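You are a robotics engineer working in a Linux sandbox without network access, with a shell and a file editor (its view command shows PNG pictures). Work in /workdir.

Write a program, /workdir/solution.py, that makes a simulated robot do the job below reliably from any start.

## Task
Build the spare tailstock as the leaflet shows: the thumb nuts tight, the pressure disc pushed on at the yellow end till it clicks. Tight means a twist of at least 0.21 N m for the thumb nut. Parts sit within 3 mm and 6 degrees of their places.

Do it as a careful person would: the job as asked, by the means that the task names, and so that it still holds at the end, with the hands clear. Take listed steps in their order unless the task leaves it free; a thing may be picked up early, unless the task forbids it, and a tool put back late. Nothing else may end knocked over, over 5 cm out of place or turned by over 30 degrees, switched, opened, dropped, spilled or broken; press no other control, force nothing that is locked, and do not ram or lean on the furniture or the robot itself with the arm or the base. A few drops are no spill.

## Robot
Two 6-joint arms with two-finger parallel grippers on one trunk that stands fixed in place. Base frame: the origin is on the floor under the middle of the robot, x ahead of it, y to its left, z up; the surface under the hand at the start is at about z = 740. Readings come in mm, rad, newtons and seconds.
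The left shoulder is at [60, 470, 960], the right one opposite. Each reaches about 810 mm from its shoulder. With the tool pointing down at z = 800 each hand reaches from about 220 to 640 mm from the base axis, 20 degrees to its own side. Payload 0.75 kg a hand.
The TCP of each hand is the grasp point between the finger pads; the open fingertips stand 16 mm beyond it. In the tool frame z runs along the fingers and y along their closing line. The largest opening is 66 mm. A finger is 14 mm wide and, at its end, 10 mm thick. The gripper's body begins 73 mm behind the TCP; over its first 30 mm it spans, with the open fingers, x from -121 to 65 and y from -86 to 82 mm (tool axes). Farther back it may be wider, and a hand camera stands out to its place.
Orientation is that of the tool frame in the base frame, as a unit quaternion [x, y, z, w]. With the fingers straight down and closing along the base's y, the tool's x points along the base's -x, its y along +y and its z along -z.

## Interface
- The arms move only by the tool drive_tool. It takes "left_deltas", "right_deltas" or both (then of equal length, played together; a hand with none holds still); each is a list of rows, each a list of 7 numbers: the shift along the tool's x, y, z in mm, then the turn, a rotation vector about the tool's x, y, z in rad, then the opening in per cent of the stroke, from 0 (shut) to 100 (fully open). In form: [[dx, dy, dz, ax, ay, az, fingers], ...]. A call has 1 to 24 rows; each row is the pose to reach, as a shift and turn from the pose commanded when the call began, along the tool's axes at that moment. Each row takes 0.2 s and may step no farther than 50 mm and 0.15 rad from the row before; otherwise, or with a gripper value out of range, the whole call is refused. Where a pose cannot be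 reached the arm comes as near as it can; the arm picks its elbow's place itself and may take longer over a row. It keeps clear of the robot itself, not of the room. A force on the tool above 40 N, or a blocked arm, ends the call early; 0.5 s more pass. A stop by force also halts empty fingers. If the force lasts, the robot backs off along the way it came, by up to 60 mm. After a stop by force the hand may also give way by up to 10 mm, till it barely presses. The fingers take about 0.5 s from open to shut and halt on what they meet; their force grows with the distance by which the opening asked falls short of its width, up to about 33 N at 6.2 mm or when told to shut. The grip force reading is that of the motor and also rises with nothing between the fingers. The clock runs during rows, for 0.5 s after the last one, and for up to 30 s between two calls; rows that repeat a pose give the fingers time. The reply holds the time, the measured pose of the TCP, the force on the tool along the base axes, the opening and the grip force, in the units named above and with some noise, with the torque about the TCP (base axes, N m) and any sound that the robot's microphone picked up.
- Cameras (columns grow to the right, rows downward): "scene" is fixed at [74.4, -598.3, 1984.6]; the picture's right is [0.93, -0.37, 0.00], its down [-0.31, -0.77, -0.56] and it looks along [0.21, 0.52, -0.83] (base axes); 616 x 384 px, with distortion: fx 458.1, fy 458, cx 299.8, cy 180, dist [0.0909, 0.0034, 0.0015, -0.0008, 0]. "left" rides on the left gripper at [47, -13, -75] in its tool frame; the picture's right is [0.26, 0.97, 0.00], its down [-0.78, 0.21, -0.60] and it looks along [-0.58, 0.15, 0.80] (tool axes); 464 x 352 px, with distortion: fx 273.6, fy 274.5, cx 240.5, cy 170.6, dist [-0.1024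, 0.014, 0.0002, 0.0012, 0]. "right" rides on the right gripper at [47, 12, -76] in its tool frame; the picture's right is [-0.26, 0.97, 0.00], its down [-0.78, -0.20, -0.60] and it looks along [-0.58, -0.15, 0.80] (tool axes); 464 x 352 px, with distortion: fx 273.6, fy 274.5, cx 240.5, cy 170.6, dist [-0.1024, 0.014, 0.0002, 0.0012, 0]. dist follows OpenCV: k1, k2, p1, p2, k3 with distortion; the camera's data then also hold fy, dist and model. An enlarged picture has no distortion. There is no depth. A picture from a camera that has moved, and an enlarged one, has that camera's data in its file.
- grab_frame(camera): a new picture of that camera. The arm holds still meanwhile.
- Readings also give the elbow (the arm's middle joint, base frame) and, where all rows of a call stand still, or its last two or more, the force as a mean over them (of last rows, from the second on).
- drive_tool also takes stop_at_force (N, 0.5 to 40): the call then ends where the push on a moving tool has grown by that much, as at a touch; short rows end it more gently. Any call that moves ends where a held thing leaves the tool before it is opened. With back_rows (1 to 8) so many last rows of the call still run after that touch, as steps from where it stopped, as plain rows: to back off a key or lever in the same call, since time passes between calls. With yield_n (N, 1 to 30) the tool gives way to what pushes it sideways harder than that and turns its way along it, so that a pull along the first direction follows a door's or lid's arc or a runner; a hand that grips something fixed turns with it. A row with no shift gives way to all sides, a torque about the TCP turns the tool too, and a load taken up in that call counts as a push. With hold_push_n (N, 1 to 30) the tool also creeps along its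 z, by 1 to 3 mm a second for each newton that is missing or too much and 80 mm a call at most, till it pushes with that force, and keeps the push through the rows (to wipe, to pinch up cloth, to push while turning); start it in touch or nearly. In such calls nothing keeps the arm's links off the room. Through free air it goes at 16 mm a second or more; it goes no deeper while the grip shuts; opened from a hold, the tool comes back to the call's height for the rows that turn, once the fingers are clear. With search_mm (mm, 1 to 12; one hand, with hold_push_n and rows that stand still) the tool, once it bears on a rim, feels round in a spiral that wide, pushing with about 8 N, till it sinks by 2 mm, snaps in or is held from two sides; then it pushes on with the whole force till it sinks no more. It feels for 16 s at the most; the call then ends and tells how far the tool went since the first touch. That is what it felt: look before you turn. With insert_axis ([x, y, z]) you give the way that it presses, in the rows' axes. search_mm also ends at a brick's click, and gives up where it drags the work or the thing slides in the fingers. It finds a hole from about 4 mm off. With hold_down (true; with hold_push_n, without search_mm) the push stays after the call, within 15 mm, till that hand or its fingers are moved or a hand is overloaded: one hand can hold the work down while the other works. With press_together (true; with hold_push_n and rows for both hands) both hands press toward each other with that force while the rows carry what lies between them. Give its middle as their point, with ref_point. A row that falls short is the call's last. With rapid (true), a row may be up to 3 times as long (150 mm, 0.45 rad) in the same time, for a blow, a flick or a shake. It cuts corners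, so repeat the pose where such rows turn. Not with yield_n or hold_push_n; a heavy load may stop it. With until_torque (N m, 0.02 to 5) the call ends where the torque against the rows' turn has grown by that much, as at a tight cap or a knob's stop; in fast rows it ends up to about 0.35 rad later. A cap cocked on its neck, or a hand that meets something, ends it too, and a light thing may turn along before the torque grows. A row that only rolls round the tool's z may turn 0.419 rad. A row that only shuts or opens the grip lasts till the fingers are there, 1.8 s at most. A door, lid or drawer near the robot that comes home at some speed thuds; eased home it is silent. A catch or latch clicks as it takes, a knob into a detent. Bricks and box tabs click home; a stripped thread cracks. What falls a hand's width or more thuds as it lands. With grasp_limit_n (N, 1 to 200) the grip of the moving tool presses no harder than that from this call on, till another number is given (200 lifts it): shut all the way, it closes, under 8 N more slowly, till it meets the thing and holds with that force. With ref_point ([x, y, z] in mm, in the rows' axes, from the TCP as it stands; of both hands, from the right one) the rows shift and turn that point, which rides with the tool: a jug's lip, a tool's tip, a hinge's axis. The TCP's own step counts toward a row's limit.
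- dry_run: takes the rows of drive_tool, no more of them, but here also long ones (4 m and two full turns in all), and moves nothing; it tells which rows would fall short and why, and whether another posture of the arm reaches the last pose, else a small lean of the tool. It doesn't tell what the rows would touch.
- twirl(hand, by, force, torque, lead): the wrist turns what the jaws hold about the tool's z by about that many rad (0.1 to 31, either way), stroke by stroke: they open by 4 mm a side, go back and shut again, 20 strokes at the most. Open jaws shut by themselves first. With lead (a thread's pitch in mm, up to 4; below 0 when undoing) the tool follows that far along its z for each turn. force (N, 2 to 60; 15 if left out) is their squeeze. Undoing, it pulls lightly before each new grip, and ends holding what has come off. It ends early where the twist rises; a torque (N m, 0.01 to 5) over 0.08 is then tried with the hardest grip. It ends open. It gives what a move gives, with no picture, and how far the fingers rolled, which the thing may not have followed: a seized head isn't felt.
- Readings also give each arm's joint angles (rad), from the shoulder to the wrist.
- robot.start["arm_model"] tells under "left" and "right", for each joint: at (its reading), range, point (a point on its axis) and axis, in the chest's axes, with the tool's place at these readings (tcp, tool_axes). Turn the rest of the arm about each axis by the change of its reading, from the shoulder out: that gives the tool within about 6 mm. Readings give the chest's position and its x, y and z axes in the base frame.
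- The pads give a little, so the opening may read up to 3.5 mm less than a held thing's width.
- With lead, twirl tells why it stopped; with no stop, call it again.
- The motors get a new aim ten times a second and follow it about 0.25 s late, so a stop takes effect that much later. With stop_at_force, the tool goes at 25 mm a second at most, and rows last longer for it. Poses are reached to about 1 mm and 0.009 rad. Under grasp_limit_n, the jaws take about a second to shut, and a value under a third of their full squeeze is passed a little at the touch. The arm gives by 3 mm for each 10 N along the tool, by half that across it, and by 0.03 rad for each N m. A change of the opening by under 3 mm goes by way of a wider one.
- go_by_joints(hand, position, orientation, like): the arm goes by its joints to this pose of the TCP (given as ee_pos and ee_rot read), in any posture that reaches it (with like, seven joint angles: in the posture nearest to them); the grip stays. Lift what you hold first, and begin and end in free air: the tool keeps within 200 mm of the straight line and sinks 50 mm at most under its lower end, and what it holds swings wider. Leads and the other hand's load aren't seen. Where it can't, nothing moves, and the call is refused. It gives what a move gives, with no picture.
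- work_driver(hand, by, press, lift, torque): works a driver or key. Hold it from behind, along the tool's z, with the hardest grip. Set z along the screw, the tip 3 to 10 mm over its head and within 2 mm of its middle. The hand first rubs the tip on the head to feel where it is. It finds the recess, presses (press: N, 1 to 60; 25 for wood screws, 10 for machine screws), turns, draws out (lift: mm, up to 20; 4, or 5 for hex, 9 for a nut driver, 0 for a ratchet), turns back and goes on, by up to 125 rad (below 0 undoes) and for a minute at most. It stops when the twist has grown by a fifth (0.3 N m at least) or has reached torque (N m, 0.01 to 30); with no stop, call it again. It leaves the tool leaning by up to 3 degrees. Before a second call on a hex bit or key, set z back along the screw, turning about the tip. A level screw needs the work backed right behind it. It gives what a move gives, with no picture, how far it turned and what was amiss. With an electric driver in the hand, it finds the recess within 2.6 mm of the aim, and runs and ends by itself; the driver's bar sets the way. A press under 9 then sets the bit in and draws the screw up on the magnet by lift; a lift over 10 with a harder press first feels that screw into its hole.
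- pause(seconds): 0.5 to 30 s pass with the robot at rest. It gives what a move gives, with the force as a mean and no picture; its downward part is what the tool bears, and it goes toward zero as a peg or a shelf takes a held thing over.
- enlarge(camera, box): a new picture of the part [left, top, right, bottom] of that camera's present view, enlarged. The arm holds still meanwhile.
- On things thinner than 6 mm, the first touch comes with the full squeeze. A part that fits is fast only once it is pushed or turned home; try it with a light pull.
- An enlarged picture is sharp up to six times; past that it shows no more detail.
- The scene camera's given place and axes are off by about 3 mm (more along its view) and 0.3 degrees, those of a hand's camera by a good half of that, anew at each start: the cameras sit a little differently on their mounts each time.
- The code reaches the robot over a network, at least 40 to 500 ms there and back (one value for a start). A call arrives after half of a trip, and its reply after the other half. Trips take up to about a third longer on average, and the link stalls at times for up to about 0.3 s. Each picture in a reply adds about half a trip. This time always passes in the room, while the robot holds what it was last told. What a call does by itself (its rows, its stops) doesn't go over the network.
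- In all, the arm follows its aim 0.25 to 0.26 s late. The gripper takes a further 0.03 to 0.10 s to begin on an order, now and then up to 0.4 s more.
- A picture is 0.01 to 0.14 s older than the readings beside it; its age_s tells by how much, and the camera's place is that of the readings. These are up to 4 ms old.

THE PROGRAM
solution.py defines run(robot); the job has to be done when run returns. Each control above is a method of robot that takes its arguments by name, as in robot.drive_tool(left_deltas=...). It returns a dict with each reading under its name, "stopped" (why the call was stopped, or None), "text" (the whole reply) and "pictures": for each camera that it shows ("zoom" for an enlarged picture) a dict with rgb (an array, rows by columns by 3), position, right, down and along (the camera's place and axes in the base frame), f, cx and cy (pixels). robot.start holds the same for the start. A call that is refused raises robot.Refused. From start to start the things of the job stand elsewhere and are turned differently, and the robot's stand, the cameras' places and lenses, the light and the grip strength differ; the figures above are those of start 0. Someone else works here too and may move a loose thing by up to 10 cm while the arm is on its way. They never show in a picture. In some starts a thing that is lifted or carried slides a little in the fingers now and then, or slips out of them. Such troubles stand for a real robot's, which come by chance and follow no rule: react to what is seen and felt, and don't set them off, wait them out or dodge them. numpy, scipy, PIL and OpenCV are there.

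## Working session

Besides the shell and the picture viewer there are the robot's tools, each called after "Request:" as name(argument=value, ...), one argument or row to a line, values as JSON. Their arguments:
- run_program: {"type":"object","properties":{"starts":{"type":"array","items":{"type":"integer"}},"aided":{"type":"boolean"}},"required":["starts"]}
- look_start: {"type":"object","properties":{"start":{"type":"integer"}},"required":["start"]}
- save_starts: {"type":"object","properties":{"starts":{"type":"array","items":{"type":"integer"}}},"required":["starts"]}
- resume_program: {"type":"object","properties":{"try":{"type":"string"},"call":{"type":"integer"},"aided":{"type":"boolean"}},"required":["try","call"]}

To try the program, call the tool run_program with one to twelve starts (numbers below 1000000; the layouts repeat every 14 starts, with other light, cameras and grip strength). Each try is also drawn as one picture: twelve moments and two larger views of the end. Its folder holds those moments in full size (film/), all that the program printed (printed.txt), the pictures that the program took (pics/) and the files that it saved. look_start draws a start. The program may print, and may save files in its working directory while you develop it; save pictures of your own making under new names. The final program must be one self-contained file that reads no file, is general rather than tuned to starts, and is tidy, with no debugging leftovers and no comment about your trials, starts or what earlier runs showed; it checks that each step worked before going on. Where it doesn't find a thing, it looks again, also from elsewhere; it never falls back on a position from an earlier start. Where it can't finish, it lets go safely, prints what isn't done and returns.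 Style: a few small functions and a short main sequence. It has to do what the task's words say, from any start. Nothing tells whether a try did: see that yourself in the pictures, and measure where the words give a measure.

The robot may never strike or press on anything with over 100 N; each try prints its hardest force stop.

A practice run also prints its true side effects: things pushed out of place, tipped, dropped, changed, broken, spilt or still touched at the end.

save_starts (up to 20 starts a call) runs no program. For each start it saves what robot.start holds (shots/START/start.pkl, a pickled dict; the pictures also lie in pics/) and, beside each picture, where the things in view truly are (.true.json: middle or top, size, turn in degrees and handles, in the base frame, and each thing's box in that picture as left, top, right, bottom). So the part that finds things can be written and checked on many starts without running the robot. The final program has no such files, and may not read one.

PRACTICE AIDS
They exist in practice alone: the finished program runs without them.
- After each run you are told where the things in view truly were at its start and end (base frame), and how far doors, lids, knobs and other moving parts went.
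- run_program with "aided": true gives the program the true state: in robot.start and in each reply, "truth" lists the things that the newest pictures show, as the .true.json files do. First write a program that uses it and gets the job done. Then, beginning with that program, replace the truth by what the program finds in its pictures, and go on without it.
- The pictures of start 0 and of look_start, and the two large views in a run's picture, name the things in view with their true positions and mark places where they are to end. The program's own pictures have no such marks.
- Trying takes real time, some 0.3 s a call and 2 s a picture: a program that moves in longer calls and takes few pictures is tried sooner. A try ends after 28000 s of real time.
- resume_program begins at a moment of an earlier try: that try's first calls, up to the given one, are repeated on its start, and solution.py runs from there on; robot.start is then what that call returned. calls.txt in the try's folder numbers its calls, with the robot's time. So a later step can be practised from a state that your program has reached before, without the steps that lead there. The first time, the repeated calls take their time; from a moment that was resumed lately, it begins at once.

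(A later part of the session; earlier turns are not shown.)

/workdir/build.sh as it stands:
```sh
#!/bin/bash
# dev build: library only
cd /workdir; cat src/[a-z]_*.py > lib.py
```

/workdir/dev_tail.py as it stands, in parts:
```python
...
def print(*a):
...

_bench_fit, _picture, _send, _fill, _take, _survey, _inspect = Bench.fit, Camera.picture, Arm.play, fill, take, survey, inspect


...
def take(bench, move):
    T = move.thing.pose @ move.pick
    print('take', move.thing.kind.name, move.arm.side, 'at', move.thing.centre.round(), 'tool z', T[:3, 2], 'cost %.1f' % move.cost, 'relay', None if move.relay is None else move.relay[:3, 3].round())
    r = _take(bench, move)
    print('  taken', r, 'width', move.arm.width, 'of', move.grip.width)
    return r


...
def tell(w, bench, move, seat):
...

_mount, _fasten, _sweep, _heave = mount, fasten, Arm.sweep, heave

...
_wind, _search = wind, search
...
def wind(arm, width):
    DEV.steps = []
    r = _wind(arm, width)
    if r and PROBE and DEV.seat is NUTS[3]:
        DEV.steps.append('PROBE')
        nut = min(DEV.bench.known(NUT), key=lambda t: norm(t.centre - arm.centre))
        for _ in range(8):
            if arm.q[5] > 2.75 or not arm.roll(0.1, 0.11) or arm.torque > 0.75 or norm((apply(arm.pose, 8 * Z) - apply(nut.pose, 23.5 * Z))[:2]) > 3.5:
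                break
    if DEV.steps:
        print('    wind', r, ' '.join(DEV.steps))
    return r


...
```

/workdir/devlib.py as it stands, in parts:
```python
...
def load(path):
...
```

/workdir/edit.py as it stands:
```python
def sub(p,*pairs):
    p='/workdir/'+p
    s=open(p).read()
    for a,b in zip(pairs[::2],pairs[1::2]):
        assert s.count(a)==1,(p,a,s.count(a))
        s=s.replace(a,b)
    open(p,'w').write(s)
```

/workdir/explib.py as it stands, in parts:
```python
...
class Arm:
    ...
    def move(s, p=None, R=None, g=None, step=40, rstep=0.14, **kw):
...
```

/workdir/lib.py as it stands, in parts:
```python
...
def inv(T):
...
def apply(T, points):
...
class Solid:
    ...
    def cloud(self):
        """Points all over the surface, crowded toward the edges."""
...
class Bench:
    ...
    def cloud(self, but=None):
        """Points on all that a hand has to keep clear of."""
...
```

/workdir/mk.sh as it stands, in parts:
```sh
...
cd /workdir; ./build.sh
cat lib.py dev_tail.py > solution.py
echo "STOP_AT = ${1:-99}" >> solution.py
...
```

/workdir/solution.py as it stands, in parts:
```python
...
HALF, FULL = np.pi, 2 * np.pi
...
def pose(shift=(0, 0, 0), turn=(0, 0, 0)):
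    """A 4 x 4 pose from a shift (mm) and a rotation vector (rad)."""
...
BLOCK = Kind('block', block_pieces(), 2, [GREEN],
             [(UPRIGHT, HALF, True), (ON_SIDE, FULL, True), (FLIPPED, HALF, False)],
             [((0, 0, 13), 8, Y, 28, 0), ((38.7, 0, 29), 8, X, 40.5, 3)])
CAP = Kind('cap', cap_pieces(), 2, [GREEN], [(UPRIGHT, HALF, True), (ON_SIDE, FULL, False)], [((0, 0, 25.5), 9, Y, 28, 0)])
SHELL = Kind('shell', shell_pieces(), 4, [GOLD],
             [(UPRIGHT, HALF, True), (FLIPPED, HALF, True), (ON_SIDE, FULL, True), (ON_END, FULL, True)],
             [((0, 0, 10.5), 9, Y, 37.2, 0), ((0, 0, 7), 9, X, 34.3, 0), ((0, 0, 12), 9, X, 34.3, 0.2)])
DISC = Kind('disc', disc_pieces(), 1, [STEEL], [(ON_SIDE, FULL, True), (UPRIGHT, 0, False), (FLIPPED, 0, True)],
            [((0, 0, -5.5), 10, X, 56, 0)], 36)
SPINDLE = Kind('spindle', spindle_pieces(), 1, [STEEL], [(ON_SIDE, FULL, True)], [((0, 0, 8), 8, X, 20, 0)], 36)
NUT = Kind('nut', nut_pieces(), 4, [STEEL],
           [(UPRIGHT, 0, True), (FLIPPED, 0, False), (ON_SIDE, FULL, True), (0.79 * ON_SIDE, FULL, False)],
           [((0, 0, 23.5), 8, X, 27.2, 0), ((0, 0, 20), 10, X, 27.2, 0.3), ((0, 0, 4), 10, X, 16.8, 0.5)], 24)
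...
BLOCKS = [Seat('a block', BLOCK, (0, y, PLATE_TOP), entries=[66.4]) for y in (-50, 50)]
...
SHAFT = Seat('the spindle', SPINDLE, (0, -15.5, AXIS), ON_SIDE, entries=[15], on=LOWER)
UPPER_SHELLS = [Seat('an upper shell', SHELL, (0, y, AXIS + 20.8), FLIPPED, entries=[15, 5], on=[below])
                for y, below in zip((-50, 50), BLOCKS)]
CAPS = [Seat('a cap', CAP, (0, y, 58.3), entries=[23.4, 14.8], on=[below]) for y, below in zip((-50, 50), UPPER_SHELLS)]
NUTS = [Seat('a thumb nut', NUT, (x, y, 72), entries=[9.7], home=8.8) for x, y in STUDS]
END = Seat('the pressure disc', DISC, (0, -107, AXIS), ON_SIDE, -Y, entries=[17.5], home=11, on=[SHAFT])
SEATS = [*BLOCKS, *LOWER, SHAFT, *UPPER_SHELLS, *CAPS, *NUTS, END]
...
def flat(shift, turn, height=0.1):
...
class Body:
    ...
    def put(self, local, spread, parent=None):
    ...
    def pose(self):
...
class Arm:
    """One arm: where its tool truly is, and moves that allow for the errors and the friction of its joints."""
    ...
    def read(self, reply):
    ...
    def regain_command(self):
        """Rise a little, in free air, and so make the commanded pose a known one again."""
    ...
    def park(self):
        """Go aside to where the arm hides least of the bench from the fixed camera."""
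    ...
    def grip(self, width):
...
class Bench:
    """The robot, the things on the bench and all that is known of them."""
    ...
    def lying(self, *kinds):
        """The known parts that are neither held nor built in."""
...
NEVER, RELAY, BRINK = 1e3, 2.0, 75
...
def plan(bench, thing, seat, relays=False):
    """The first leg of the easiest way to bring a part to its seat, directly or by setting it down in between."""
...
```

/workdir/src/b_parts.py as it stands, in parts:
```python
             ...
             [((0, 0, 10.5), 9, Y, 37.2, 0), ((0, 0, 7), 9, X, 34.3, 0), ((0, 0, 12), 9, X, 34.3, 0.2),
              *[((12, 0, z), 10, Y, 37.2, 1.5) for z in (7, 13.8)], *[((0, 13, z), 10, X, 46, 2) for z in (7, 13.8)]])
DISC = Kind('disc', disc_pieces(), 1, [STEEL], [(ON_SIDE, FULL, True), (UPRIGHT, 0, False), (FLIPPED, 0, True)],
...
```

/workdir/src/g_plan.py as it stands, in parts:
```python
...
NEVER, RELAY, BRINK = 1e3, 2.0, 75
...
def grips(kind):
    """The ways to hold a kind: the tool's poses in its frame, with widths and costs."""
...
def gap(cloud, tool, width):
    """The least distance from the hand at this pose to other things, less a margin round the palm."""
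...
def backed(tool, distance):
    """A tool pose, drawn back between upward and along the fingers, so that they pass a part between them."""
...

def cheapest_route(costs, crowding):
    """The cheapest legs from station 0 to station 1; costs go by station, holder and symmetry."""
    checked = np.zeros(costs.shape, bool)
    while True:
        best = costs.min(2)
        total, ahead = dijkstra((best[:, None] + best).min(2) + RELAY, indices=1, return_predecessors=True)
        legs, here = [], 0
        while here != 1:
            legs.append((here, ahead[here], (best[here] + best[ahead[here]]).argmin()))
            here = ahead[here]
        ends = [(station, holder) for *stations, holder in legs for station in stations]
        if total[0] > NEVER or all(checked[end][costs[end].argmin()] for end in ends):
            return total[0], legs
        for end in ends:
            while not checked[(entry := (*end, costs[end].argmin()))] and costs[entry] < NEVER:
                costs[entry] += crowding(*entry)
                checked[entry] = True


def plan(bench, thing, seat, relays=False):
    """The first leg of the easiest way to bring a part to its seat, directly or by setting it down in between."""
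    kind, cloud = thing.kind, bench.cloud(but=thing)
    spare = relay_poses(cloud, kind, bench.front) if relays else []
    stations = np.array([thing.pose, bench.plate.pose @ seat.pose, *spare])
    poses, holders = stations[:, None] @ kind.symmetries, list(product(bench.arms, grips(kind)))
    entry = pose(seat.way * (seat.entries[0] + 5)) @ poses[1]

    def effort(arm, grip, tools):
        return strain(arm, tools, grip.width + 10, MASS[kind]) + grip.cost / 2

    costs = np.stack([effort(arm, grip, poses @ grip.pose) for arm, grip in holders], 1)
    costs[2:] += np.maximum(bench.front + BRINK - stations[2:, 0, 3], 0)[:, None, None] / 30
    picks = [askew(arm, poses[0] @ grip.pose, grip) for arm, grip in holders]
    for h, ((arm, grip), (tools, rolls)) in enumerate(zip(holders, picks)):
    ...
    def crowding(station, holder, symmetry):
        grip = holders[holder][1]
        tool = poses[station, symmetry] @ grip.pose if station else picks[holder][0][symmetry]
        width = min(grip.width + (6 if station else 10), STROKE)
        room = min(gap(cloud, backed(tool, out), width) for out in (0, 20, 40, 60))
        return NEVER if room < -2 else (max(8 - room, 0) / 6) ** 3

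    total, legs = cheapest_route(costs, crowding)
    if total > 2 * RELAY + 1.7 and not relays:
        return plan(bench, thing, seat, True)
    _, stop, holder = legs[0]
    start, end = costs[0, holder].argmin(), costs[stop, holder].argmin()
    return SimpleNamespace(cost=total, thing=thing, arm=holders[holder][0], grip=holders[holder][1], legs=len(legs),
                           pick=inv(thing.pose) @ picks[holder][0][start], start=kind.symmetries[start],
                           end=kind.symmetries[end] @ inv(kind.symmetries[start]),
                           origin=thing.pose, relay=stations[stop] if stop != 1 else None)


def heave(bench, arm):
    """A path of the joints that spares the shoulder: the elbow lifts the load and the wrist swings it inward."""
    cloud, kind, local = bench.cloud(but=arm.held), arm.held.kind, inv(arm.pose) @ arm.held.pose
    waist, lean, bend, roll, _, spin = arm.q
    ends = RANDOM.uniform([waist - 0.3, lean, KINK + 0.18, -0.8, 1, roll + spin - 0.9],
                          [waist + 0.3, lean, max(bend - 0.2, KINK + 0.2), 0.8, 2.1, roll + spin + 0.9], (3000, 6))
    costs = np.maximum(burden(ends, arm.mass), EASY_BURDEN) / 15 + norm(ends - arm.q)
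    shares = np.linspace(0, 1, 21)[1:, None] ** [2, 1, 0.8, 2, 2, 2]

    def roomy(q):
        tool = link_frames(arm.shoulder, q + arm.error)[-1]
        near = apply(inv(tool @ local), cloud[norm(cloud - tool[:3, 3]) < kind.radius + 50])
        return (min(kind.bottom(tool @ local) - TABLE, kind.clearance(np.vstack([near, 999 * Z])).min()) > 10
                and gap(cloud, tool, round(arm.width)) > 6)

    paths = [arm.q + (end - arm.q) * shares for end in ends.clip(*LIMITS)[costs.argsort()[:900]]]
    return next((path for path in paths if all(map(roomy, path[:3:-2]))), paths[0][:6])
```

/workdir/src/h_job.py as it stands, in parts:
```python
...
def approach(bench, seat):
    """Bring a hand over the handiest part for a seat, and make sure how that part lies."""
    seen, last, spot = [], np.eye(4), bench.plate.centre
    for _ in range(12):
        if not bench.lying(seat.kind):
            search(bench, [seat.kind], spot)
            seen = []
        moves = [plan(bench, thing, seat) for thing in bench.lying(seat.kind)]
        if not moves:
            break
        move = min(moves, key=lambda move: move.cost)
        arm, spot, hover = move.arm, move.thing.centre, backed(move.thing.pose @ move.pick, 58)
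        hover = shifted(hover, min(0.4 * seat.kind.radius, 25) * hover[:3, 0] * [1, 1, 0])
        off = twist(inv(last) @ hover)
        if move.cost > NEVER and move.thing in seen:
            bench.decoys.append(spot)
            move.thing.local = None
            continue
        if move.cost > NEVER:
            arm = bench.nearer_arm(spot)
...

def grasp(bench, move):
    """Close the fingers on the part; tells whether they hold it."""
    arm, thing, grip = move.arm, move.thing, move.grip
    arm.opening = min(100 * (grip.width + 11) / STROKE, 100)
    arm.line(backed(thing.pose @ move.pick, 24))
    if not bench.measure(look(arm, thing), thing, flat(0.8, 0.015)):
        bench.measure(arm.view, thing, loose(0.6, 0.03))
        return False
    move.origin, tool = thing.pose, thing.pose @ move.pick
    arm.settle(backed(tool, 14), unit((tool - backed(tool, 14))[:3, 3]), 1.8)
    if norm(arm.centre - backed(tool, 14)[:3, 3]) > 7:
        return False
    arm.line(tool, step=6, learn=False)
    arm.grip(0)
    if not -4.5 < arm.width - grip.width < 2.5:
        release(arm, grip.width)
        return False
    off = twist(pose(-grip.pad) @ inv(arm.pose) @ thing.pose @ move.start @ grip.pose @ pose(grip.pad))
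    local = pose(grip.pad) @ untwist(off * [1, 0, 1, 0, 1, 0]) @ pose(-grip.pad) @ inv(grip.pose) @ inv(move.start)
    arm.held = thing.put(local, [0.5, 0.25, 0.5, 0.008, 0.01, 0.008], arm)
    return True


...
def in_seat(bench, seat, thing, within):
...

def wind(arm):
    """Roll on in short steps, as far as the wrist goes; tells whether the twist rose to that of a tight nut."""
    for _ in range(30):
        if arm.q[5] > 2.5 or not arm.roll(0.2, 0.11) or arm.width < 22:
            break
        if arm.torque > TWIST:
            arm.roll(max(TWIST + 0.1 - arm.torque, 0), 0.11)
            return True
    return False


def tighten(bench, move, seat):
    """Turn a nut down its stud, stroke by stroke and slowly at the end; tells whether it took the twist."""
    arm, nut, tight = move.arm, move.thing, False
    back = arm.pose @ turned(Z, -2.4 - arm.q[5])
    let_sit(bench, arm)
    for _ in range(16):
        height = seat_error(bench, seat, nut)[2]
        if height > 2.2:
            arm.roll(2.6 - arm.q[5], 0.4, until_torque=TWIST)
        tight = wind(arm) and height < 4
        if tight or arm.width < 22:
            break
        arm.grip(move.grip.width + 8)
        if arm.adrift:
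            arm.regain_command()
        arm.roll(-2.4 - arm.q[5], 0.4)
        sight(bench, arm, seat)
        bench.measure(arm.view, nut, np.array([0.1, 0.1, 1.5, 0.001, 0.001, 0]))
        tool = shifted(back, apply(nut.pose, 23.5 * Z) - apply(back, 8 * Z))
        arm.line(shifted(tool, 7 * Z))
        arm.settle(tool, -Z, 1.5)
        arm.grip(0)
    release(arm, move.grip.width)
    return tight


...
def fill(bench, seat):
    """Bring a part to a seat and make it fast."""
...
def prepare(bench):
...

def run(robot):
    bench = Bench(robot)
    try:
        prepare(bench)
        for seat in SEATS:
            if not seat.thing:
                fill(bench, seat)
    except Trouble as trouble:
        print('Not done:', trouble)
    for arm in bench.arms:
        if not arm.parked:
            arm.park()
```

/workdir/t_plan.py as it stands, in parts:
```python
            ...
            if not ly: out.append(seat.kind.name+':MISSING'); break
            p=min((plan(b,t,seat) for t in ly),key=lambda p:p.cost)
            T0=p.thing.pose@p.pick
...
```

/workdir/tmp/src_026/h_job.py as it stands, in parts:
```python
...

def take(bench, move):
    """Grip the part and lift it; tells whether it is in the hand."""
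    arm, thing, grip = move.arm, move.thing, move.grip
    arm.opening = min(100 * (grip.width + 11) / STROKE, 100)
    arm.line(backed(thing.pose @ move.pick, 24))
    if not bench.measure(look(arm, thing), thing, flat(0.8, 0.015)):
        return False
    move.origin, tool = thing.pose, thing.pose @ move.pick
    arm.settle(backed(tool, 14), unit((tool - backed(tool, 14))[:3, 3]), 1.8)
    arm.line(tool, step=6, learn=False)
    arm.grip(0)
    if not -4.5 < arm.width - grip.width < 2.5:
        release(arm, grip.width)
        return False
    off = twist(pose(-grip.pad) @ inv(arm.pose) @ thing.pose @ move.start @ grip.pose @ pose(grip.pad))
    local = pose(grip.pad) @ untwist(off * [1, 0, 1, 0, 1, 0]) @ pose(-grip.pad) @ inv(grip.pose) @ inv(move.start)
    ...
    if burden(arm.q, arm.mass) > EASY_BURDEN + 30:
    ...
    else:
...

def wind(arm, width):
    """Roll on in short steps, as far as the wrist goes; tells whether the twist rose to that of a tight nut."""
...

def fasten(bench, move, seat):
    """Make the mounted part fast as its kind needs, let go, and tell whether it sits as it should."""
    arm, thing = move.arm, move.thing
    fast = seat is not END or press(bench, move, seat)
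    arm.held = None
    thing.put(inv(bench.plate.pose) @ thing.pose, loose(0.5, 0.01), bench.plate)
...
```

```bash
cd /workdir; cat > t.py <<'E'
from edit import sub
sub('src/h_job.py',"        arm.regain_command()\n    return arm.clicked and in_seat(bench, seat, move.thing, 5)","        arm.regain_command()\n    return arm.clicked")
s=open('src/h_job.py').read()
a=s.index('def run(robot)')
s=s[:a]+'''def run(robot):
    bench = Bench(robot)
    try:
        prepare(bench)
        for seat in SEATS:
            if not seat.thing:
                fill(bench, seat)
    except (Trouble, robot.Refused) as trouble:
        print(f'Stopped: {trouble}. Not done:', ', '.join(seat.name for seat in SEATS if not seat.thing))
    for arm in bench.arms:
        if not arm.parked:
            arm.park()
'''
open('src/h_job.py','w').write(s)
sub('dev_tail.py',"fill, take, survey, inspect\n","fill, grasp, survey, inspect\n","def take(bench, move):","def grasp(bench, move):",
"_mount, _fasten, _sweep, _heave = mount, fasten, Arm.sweep, heave","_mount, _sweep, _heave = mount, Arm.sweep, heave",
"""def fasten(bench, move, seat):
    r = _fasten(bench, move, seat)
    tell(f'SEATED {r}', bench, move, seat)
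    return r
""","""def _told(f):
    def g(bench, move, seat):
        r = f(bench, move, seat)
        tell(f'SEATED {f.__name__} {r}', bench, move, seat)
        return r
    return g


leave, tighten, press = _told(leave), _told(tighten), _told(press)
""","def wind(arm, width):","def wind(arm):","_wind(arm, width)","_wind(arm)",
"'relay', None if","'legs', move.legs, 'w', move.grip.width, 'relay', None if")
E
python3 t.py; ./mk.sh; cat > t29.py <<'E'
from devlib import *
import sys,lib
rng=np.random.default_rng(int(sys.argv[3]) if len(sys.argv)>3 else 0)
kind=globals()[sys.argv[1]]
seat={SHELL:UPPER_SHELLS[1],NUT:NUTS[1],BLOCK:BLOCKS[1],CAP:CAPS[1],DISC:END,SPINDLE:SHAFT}[kind]
import solution as S
kind=getattr(S,sys.argv[1]); seat=S.SEATS[SEATS.index(seat)]
for run in eval(sys.argv[2]):
    states=sorted(glob.glob(f'runs/026_start{run}/c*.state'))
    b=load(states[min(S.SEATS.index(seat),len(states)-1)]); b.decoys=[]; b.mishaps=[]
    th=b.lying(kind)[0]; at=th.centre*[1,1,0]
    for li,(lie,span,_) in enumerate(kind.lies):
        T0=pose(at,Z*rng.uniform(0,FULL))@lie
        th.put(T0,flat(1,.01)); out=[]; t0=time.time()
        for leg in range(5):
            p=S.plan(b,th,seat)
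            T0=p.thing.pose@p.pick
            goal=(b.plate.pose@seat.pose if p.relay is None else p.relay)@p.end
            T1=goal@p.start@p.grip.pose
            out.append('%s%.1f/%d w%d(%d,%d)%s'%(p.arm.side[0],p.cost-2*p.legs,p.legs,p.grip.width,np.degrees(np.arccos(-T0[2,2].clip(-1,1))),np.degrees(np.arccos(-T1[2,2].clip(-1,1))),'' if p.relay is None else '>%d,%d'%(p.relay[0,3]-b.front,p.relay[1,3])))
            if p.cost>NEVER or p.relay is None: break
            th.put(goal,flat(1,.01))
        print(run,at[:2].round(),'lie',li,' '.join(out),round(time.time()-t0),'s',flush=True)
E
export OMP_NUM_THREADS=1 OPENBLAS_NUM_THREADS=1; (python3 t29.py SHELL "[1,4,7]" > tmp/s1.txt 2>&1 &); python3 t29.py SHELL "[9,10,6]"; sleep 20; cat tmp/s1.txt
```

```text
9 [ 538. -315.] lie 0 r9.4/3 w37(40,50)>90,165 l5.4/2 w37(44,45)>151,160 l2.1/1 w34(0,0) 72 s
9 [ 538. -315.] lie 1 r5.2/1 w46(20,19) 15 s
9 [ 538. -315.] lie 2 r9.8/1 w46(49,39) 19 s
9 [ 538. -315.] lie 3 r7.5/3 w37(10,10)>41,10 l5.4/2 w37(44,45)>151,160 l2.1/1 w34(0,0) 49 s
10 [ 534. -363.] lie 0 r9.0/5 w37(4,4)>62,0 l8.6/4 w37(4,4)>152,170 l8.6/3 w37(34,55)>162,160 l5.3/2 w37(44,45)>152,170 l1.8/1 w34(0,0) 239 s
10 [ 534. -363.] lie 1 r2.8/1 w34(14,14) 2 s
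10 [ 534. -363.] lie 2 r7.6/1 w46(50,39) 17 s
10 [ 534. -363.] lie 3 r6.6/3 w37(4,4)>67,89 l5.0/2 w37(44,45)>152,170 l1.8/1 w34(0,0) 128 s
Still running in the background as job /tmp/bash_jobs.1000/f6cb87b78474 (pid 8522).
```

```bash
cd /workdir; kill -- -$(cat /tmp/bash_jobs.1000/f6cb87b78474/pid) 2>/dev/null; pkill -f t29.py; cat tmp/s1.txt; cat > t.py <<'E'
from edit import sub
s=open('src/g_plan.py').read()
a=s.index('def cheapest_route'); b=s.index('def plan(')
s=s[:a]+'''def cheapest_route(costs, crowding):
    """The cheapest legs from station 0 to station 1; costs go by station, holder and symmetry.

    The crowding, which is slow to work out, is added only to the entries that are about to be used.
    """
    checked = costs >= NEVER

    def choose(ends):
        while True:
            holder = costs[ends].min(2).sum(0).argmin()
            entries = [(end, holder, costs[end, holder].argmin()) for end in ends]
            if all(checked[entry] for entry in entries):
                return holder
            for entry in entries:
                costs[entry] += 0 if checked[entry] else crowding(*entry)
                checked[entry] = True

    while True:
        best, before = costs.min(2), checked.sum()
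        total, ahead = dijkstra([(row + best).min(1) + RELAY for row in best], indices=1, return_predecessors=True)
        legs, here = [], 0
        while here != 1:
            legs.append((here, ahead[here], choose([here, ahead[here]])))
            here = ahead[here]
        if total[0] > NEVER or checked.sum() == before:
            return total[0], legs


'''+s[b:]
open('src/g_plan.py','w').write(s)
sub('src/b_parts.py',"37.2, 1.5) for z","37.2, 3) for z","46, 2) for z","46, 4) for z")
E
python3 t.py; ./mk.sh; export OMP_NUM_THREADS=1 OPENBLAS_NUM_THREADS=1; cat > t.py <<'E'
import cProfile,pstats,sys
sys.argv=['','SHELL','[10]']
cProfile.run(open('t29.py').read(),'tmp/prof')
pstats.Stats('tmp/prof').sort_stats('cumtime').print_stats(14)
E
timeout 500 python3 t.py | cut -c1-170
```

```text
1 [ 517. -187.] lie 0 r13.6/2 w46(35,55)>40,170 l6.8/1 w46(44,45) 55 s
1 [ 517. -187.] lie 1 r2.7/2 w37(0,0)>50,10 l1.6/1 w34(0,0) 12 s
1 [ 517. -187.] lie 2 r7.7/2 w46(44,45)>40,80 l1.6/1 w34(0,0) 22 s
1 [ 517. -187.] lie 3 r6.4/3 w37(4,4)>50,10 l5.0/2 w37(44,45)>80,260 l1.6/1 w34(0,0) 37 s
4 [ 546. -171.] lie 0 r11.7/3 w46(29,60)>74,-290 r6.6/2 w46(44,45)>170,40 l1.1/1 w34(0,0) 36 s
4 [ 546. -171.] lie 1 r2.0/2 w34(20,20)>160,40 l1.2/1 w34(0,0) 15 s
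4 [ 546. -171.] lie 2 r8.5/2 w46(40,50)>170,40 l1.1/1 w34(0,0) 21 s
4 [ 546. -171.] lie 3 r7.3/3 w37(10,10)>159,-100 r7.0/2 w37(49,40)>160,40 l1.3/1 w34(0,0) 55 s
7 [ 431. -146.] lie 0 r8.8/3 w37(35,55)>77,-249 r5.3/2 w37(44,45)>132,60 l1.4/1 w34(0,0) 37 s
7 [ 431. -146.] lie 1 r2.4/2 w37(19,19)>132,60 l1.4/1 w34(0,0) 19 s
7 [ 431. -146.] lie 2 r9.0/2 w46(9,9)>152,-64 l6.5/1 w46(44,45) 32 s
7 [ 431. -146.] lie 3 r5.3/2 w37(44,45)>132,60 l1.4/1 w34(0,0) 29 s
10 [ 534. -363.] lie 0 r12.1/5 w37(5,4)>62,0 l11.6/4 w37(4,4)>152,170 l11.6/3 w37(34,55)>162,160 l6.8/2 w37(44,45)>152,170 l1.8/1 w34(0,0) 85 s
10 [ 534. -363.] lie 1 r2.9/1 w34(14,14) 3 s
10 [ 534. -363.] lie 2 r10.9/1 w46(49,39) 11 s
10 [ 534. -363.] lie 3 r6.5/4 w37(10,10)>72,0 l6.5/3 w37(0,0)>152,170 l6.5/2 w37(44,45)>152,170 l1.8/1 w34(0,0) 57 s
Mon Dec 21 12:50:52 2026    tmp/prof

         22408637 function calls (22392830 primitive calls) in 158.000 seconds

   Ordered by: cumulative time
   List reduced from 2456 to 14 due to restriction <14>

   ncalls  tottime  percall  cumtime  percall filename:lineno(function)
    420/1    0.010    0.000  158.015  158.015 {built-in method builtins.exec}
    19/11    1.676    0.088  156.529   14.230 /workdir/solution.py:1199(plan)
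       19    7.110    0.374   96.610    5.085 /workdir/solution.py:1171(cheapest_route)
      471    0.333    0.001   84.119    0.179 /workdir/solution.py:1178(choose)
     4903    0.149    0.000   83.209    0.017 /workdir/solution.py:1222(crowding)
    19020    0.119    0.000   83.060    0.004 {built-in method builtins.min}
    24515    0.137    0.000   82.941    0.003 /workdir/solution.py:1226(<genexpr>)
    19612   24.145    0.001   79.996    0.004 /workdir/solution.py:1139(gap)
    43776    0.417    0.000   37.761    0.001 /workdir/solution.py:1207(effort)
    43776    7.199    0.000   37.344    0.001 /workdir/solution.py:1123(strain)
    72960    8.132    0.000   30.145    0.000 /workdir/solution.py:620(solve)
    20116    4.941    0.000   21.221    0.001 /workdir/solution.py:153(clearance)
   429636   19.720    0.000   19.720    0.000 {method 'reduce' of 'numpy.ufunc' objects}
    20116   15.345    0.001   15.345    0.001 {method 'reduceat' of 'numpy.ufunc' objects}
```

```bash
cd /workdir; cat > t.py <<'E'
from edit import sub
sub('src/g_plan.py','''def plan(bench, thing, seat, relays=False):
    """The first leg of the easiest way to bring a part to its seat, directly or by setting it down in between."""
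''','''def plan(bench, thing, seat, relays, odd_grips):
    """The first leg of the easiest way to bring a part to its seat, directly or by setting it down in between."""
''',
"    poses, holders = stations[:, None] @ kind.symmetries, list(product(bench.arms, grips(kind)))\n",
"    poses, tree = stations[:, None] @ kind.symmetries, KDTree(cloud)\n    holders = [(arm, grip) for arm, grip in product(bench.arms, grips(kind)) if odd_grips or grip.cost < 3]\n",
"        room = min(gap(cloud, backed(tool, out), width) for out in (0, 20, 40, 60))\n",
"        near = cloud[tree.query_ball_point(apply(tool, -95 * Z), 150)]\n        room = min(gap(near, backed(tool, out), width) for out in (0, 20, 40, 60))\n",
"""    if total > 2 * RELAY + 1.7 and not relays:
        return plan(bench, thing, seat, True)
""","",
"def heave(bench, arm):",'''def best_move(bench, seat):
    """The easiest next move toward filling a seat; detours and odd grips are thought of only where they may pay."""
    for relays, odd_grips, good in ((False, False, 2 * RELAY + 1.7), (True, False, 14), (True, True, np.inf)):
        moves = [plan(bench, thing, seat, relays, odd_grips) for thing in bench.lying(seat.kind)]
        move = min(moves, key=lambda move: move.cost)
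        if move.cost < good:
            return move


def heave(bench, arm):''')
sub('src/h_job.py',"""        moves = [plan(bench, thing, seat) for thing in bench.lying(seat.kind)]
        if not moves:
            break
        move = min(moves, key=lambda move: move.cost)
""","""        if not bench.lying(seat.kind):
            break
        move = best_move(bench, seat)
""")
sub('t29.py',"p=S.plan(b,th,seat)","p=S.best_move(b,seat)","    for li,","    for o in b.lying(kind)[1:]: o.parent=b.camera; o.local=inv(b.camera.pose)@o.local; o.pivot=apply(o.local,kind.centre); b.belief.mean[o.slot]=0\n    for li,")
sub('t_plan.py',"p=min((plan(b,t,seat) for t in ly),key=lambda p:p.cost)","p=best_move(b,seat)")
E
python3 t.py; ./mk.sh; export OMP_NUM_THREADS=1 OPENBLAS_NUM_THREADS=1; ls tmp/found*; (timeout 550 python3 -u t_plan.py "[0,1,2,3,4,5,6]" > tmp/s1.txt 2>&1 &); timeout 550 python3 -u t_plan.py "[7,8,9,10,11,12,13]"; sleep 10; cat tmp/s1.txt
```

```text
tmp/found0.pkl
tmp/found1.pkl
tmp/found10.pkl
tmp/found100.pkl
tmp/found101.pkl
tmp/found102.pkl
tmp/found103.pkl
tmp/found104.pkl
tmp/found105.pkl
tmp/found106.pkl
tmp/found107.pkl
tmp/found108.pkl
tmp/found109.pkl
tmp/found11.pkl
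tmp/found12.pkl
tmp/found13.pkl
tmp/found3.pkl
tmp/found4.pkl
tmp/found5.pkl
tmp/found6.pkl
tmp/found7.pkl
tmp/found8.pkl
tmp/found9.pkl
tmp/found98.pkl
tmp/found99.pkl
layout 7 plate [435. 192. 781.]
    blo:l0.8(0,0) blo:l0.8(4,4) she:l0.6(0,0) she:l0.6(5,4) spi:l2.7(38,25) she:r1.7(14,15)>124,50 she:l1.5(0,0) she:r1.7(14,15)>124,50 she:l1.5(0,0) cap:l3.1(30,29) cap:r4.5(17,15)>74,50 cap:l0.9(0,0) nut:l1.4(5,4) nut:r1.5(9,10)>164,0 nut:l1.4(4,4) nut:r1.5(9,10)>164,0 nut:l1.4(5,4) nut:r3.5(26,45)>164,0 nut:l1.4(4,4) dis:l3.6(33,15) 52.3
layout 8 plate [398. 149. 781.]
    blo:l0.7(0,0) blo:l0.8(0,0) she:l0.6(0,0) she:l0.6(0,0) spi:l0.8(20,0) she:r3.8(14,14)>243,-9 she:l3.6(10,10) she:r3.8(14,14)>243,-9 she:l3.6(10,10) cap:l1.3(0,0) cap:r1.5(24,25)>93,10 cap:l0.9(0,0) nut:l0.7(0,0) nut:r0.8(4,4)>153,0 nut:l0.8(0,0) nut:r0.8(4,4)>153,0 nut:l0.8(0,0) nut:r1.2(4,4)>163,-10 nut:l1.2(4,5) dis:l1.8(17,15) 66.9
layout 9 plate [438.  -9. 781.]
    blo:l3.8(0,0)>30,20 blo:r0.8(4,4) blo:l3.9(25,24) she:l1.9(0,0)>60,80 she:r0.9(15,14) she:l0.7(9,9) spi:l11.8(52,45)>150,230 spi:l3.6(10,50) she:r1.6(0,0) she:r4.7(19,20) cap:r1.1(0,0) cap:r3.9(35,34) nut:r4.5(34,35)>80,160 nut:l3.0(10,9) nut:r2.1(34,35)>80,160 nut:l0.7(0,0) nut:r2.5(4,4) nut:l6.9(49,40)>86,171 nut:r3.9(40,50)>140,-170 nut:r0.6(0,0) dis:r3.7(31,10) 77.6
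layout 10 plate [391.  -6. 781.]
    blo:l3.5(29,30) blo:l0.8(0,0) she:l2.1(25,25) she:l2.1(10,10) spi:l8.1(52,45)>157,230 spi:l1.3(19,28) she:r1.5(0,0) she:r2.7(15,14) cap:r1.5(0,0) cap:r3.6(29,30) nut:l2.0(30,29)>157,230 nut:l1.1(0,0) nut:r2.3(4,4) nut:r0.8(0,0) nut:r0.6(0,0) dis:r0.6(10,0) 39.6
layout 11 plate [437.  98. 781.]
    blo:l0.9(4,4) blo:l0.7(0,0) she:l0.6(4,4) she:l2.3(14,14) spi:l2.5(31,9) she:r3.4(0,0)>150,-70 she:l3.4(20,19) she:r3.3(9,10)>50,60 she:l1.5(0,0) cap:r4.5(39,39) cap:r7.2(35,34)>150,-100 cap:l2.5(29,29) nut:l1.5(29,30)>80,320 nut:l0.7(0,0) nut:r2.4(9,9)>50,60 nut:l0.7(0,0) nut:r3.9(0,0)>140,-60 nut:l3.9(10,9) nut:r2.4(9,9)>50,60 nut:l0.7(0,0) dis:r4.4(43,40) 91.6
layout 12 plate [445. 145. 781.]
    blo:l0.7(0,0) blo:l0.7(0,0) she:l0.6(0,0) she:l1.0(10,10) spi:l4.8(31,25) she:r1.5(0,0)>83,10 she:l1.5(0,0) she:r1.5(0,0)>83,10 she:l1.5(0,0) cap:r1.2(15,15)>73,0 cap:l0.9(0,0) cap:r3.3(30,29)>73,0 cap:l0.9(0,0) nut:l0.7(0,0) nut:l2.8(5,5) nut:r2.1(0,0)>63,20 nut:l1.3(4,5) nut:r1.5(0,0)>63,20 nut:l0.7(0,0) dis:l7.9(37,15) 58.7
layout 13 plate [388.  42. 781.]
    blo:l1.1(9,10) blo:l0.7(0,0) she:l0.8(9,10) she:l0.6(0,0) spi:l2.4(33,15) she:r1.8(0,0) she:r3.1(0,0)>51,0 she:l1.5(0,0) cap:r1.2(4,5) cap:r3.7(19,20)>111,-100 cap:l2.3(25,25) nut:l2.2(34,35)>81,280 nut:l0.7(0,0) nut:l2.8(40,40)>81,280 nut:l0.7(0,0) nut:r2.8(9,10) nut:MISSING dis:r0.9(22,9) 35.8
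layout 0 plate [440. 143. 781.]
    blo:l0.7(0,0) blo:l0.8(4,4) she:l0.6(0,0) she:l9.2(44,44)>47,199 she:l2.5(40,49) spi:l0.9(20,5) she:r2.9(9,10)>167,-9 she:l2.8(4,4) she:r2.9(9,10)>167,-9 she:l2.8(4,5) cap:r0.9(0,0)>87,10 cap:l0.9(0,0) cap:r2.0(30,29)>87,10 cap:l0.9(0,0) nut:l1.8(29,29)>77,290 nut:l0.7(0,0) nut:r1.9(4,4)>57,30 nut:l0.7(0,0) nut:r2.5(14,15)>57,30 nut:l1.1(0,0) nut:r6.7(49,40)>47,30 nut:l0.7(0,0) dis:l5.5(39,43)>187,-30 dis:r1.0(14,22) 130.6
layout 1 plate [444.  92. 781.]
    blo:l1.0(4,4) blo:l0.9(10,10) she:l0.7(9,9) she:l0.6(0,0) spi:l1.5(28,20) she:r5.6(19,19) she:r3.5(0,0)>45,0 she:l1.5(0,0) cap:r4.1(40,39) cap:r5.4(24,24)>55,20 cap:l0.9(0,0) nut:l1.5(5,4) nut:r2.0(0,0)>55,0 nut:l0.7(0,0) nut:r4.7(0,0)>55,0 nut:l3.3(10,10) nut:r4.8(40,50)>55,80 nut:l0.7(0,0) dis:r4.3(48,44) 60.7
layout 2 plate [447.   0. 781.]
    blo:l3.0(9,9)>63,90 blo:r2.1(15,15) blo:l1.4(15,15) she:l2.8(0,0)>43,20 she:r0.7(9,10) she:l1.4(15,15) spi:l27.6(48,45)>113,330 spi:l3.3(10,50) she:r2.0(4,5) she:r4.2(14,14)>53,10 she:l1.9(0,0) cap:r1.2(4,5) cap:l2.6(14,15) nut:r4.5(0,0)>53,0 nut:l3.0(10,10) nut:r2.1(0,0)>53,0 nut:l0.7(0,0) nut:r3.3(10,10) nut:r0.6(0,0) dis:r1.2(20,0) 66.7
layout 3 plate [432. 146. 781.]
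    blo:l0.7(0,0) blo:l0.7(0,0) she:l0.6(0,0) she:l0.6(4,5) spi:l1.2(22,9) she:r1.5(0,0)>75,-10 she:l1.5(0,0) she:r2.0(19,20)>75,-10 she:l1.5(0,0) cap:r0.9(0,0)>75,0 cap:l0.9(0,0) cap:r4.0(30,30)>75,0 cap:l0.9(0,0) nut:r0.7(0,0)>75,0 nut:l0.7(0,0) nut:r0.7(0,0)>75,0 nut:l0.7(0,0) nut:r0.8(0,0)>75,0 nut:l0.8(0,0) nut:r6.4(50,39)>153,-83 nut:r3.6(40,50)>75,0 nut:l0.7(0,0) dis:l5.7(35,36)>75,-9 dis:l0.7(4,11) 132.2
layout 4 plate [444. 185. 781.]
```

```bash
cd /workdir && ls && cat mk.sh && ./mk.sh && wc -l src/*.py solution.py
```

```text
build.sh
crop.py
dev_arm.py
dev_armx.py
dev_fit.py
dev_kin.py
dev_models.py
dev_tail.py
devlib.py
e1.py
e2.py
e3.py
e4.py
e5.py
e6.py
edit.py
exp.py
explib.py
explib2.py
lg.sh
lib.py
log.txt
lsheet.py
mk.sh
ortho.py
ov.py
pics
plot.py
runs
sheet.py
shots
solution.py
src
start0
t.py
t1.py
t10.py
t11.py
t12.py
t13.py
t14.py
t15.py
t16.py
t17.py
t18.py
t19.py
t2.py
t20.py
t21.py
t22.py
t23.py
t24.py
t25.py
t26.py
t27.py
t28.py
t29.py
t3.py
t4.py
t5.py
t6.py
t7.py
t8.py
t9.py
t_find.py
t_plan.py
tmp
#!/bin/bash
# usage: mk.sh STOP_AT [state file] [experiment file]
cd /workdir; ./build.sh
cat lib.py dev_tail.py > solution.py
echo "STOP_AT = ${1:-99}" >> solution.py
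if [ -n "$2" ] && [ "$2" != "-" ]; then echo "RESUME = '$(base64 -w0 $2)'" >> solution.py; else echo "RESUME = None" >> solution.py; fi
if [ -n "$3" ]; then cat $3 >> solution.py; fi
python3 -c "import solution"
   156 src/a_geom.py
   153 src/b_parts.py
   280 src/c_sight.py
   285 src/d_arm.py
    84 src/e_bench.py
   133 src/f_find.py
   174 src/g_plan.py
   342 src/h_job.py
  1935 solution.py
  3542 total
```

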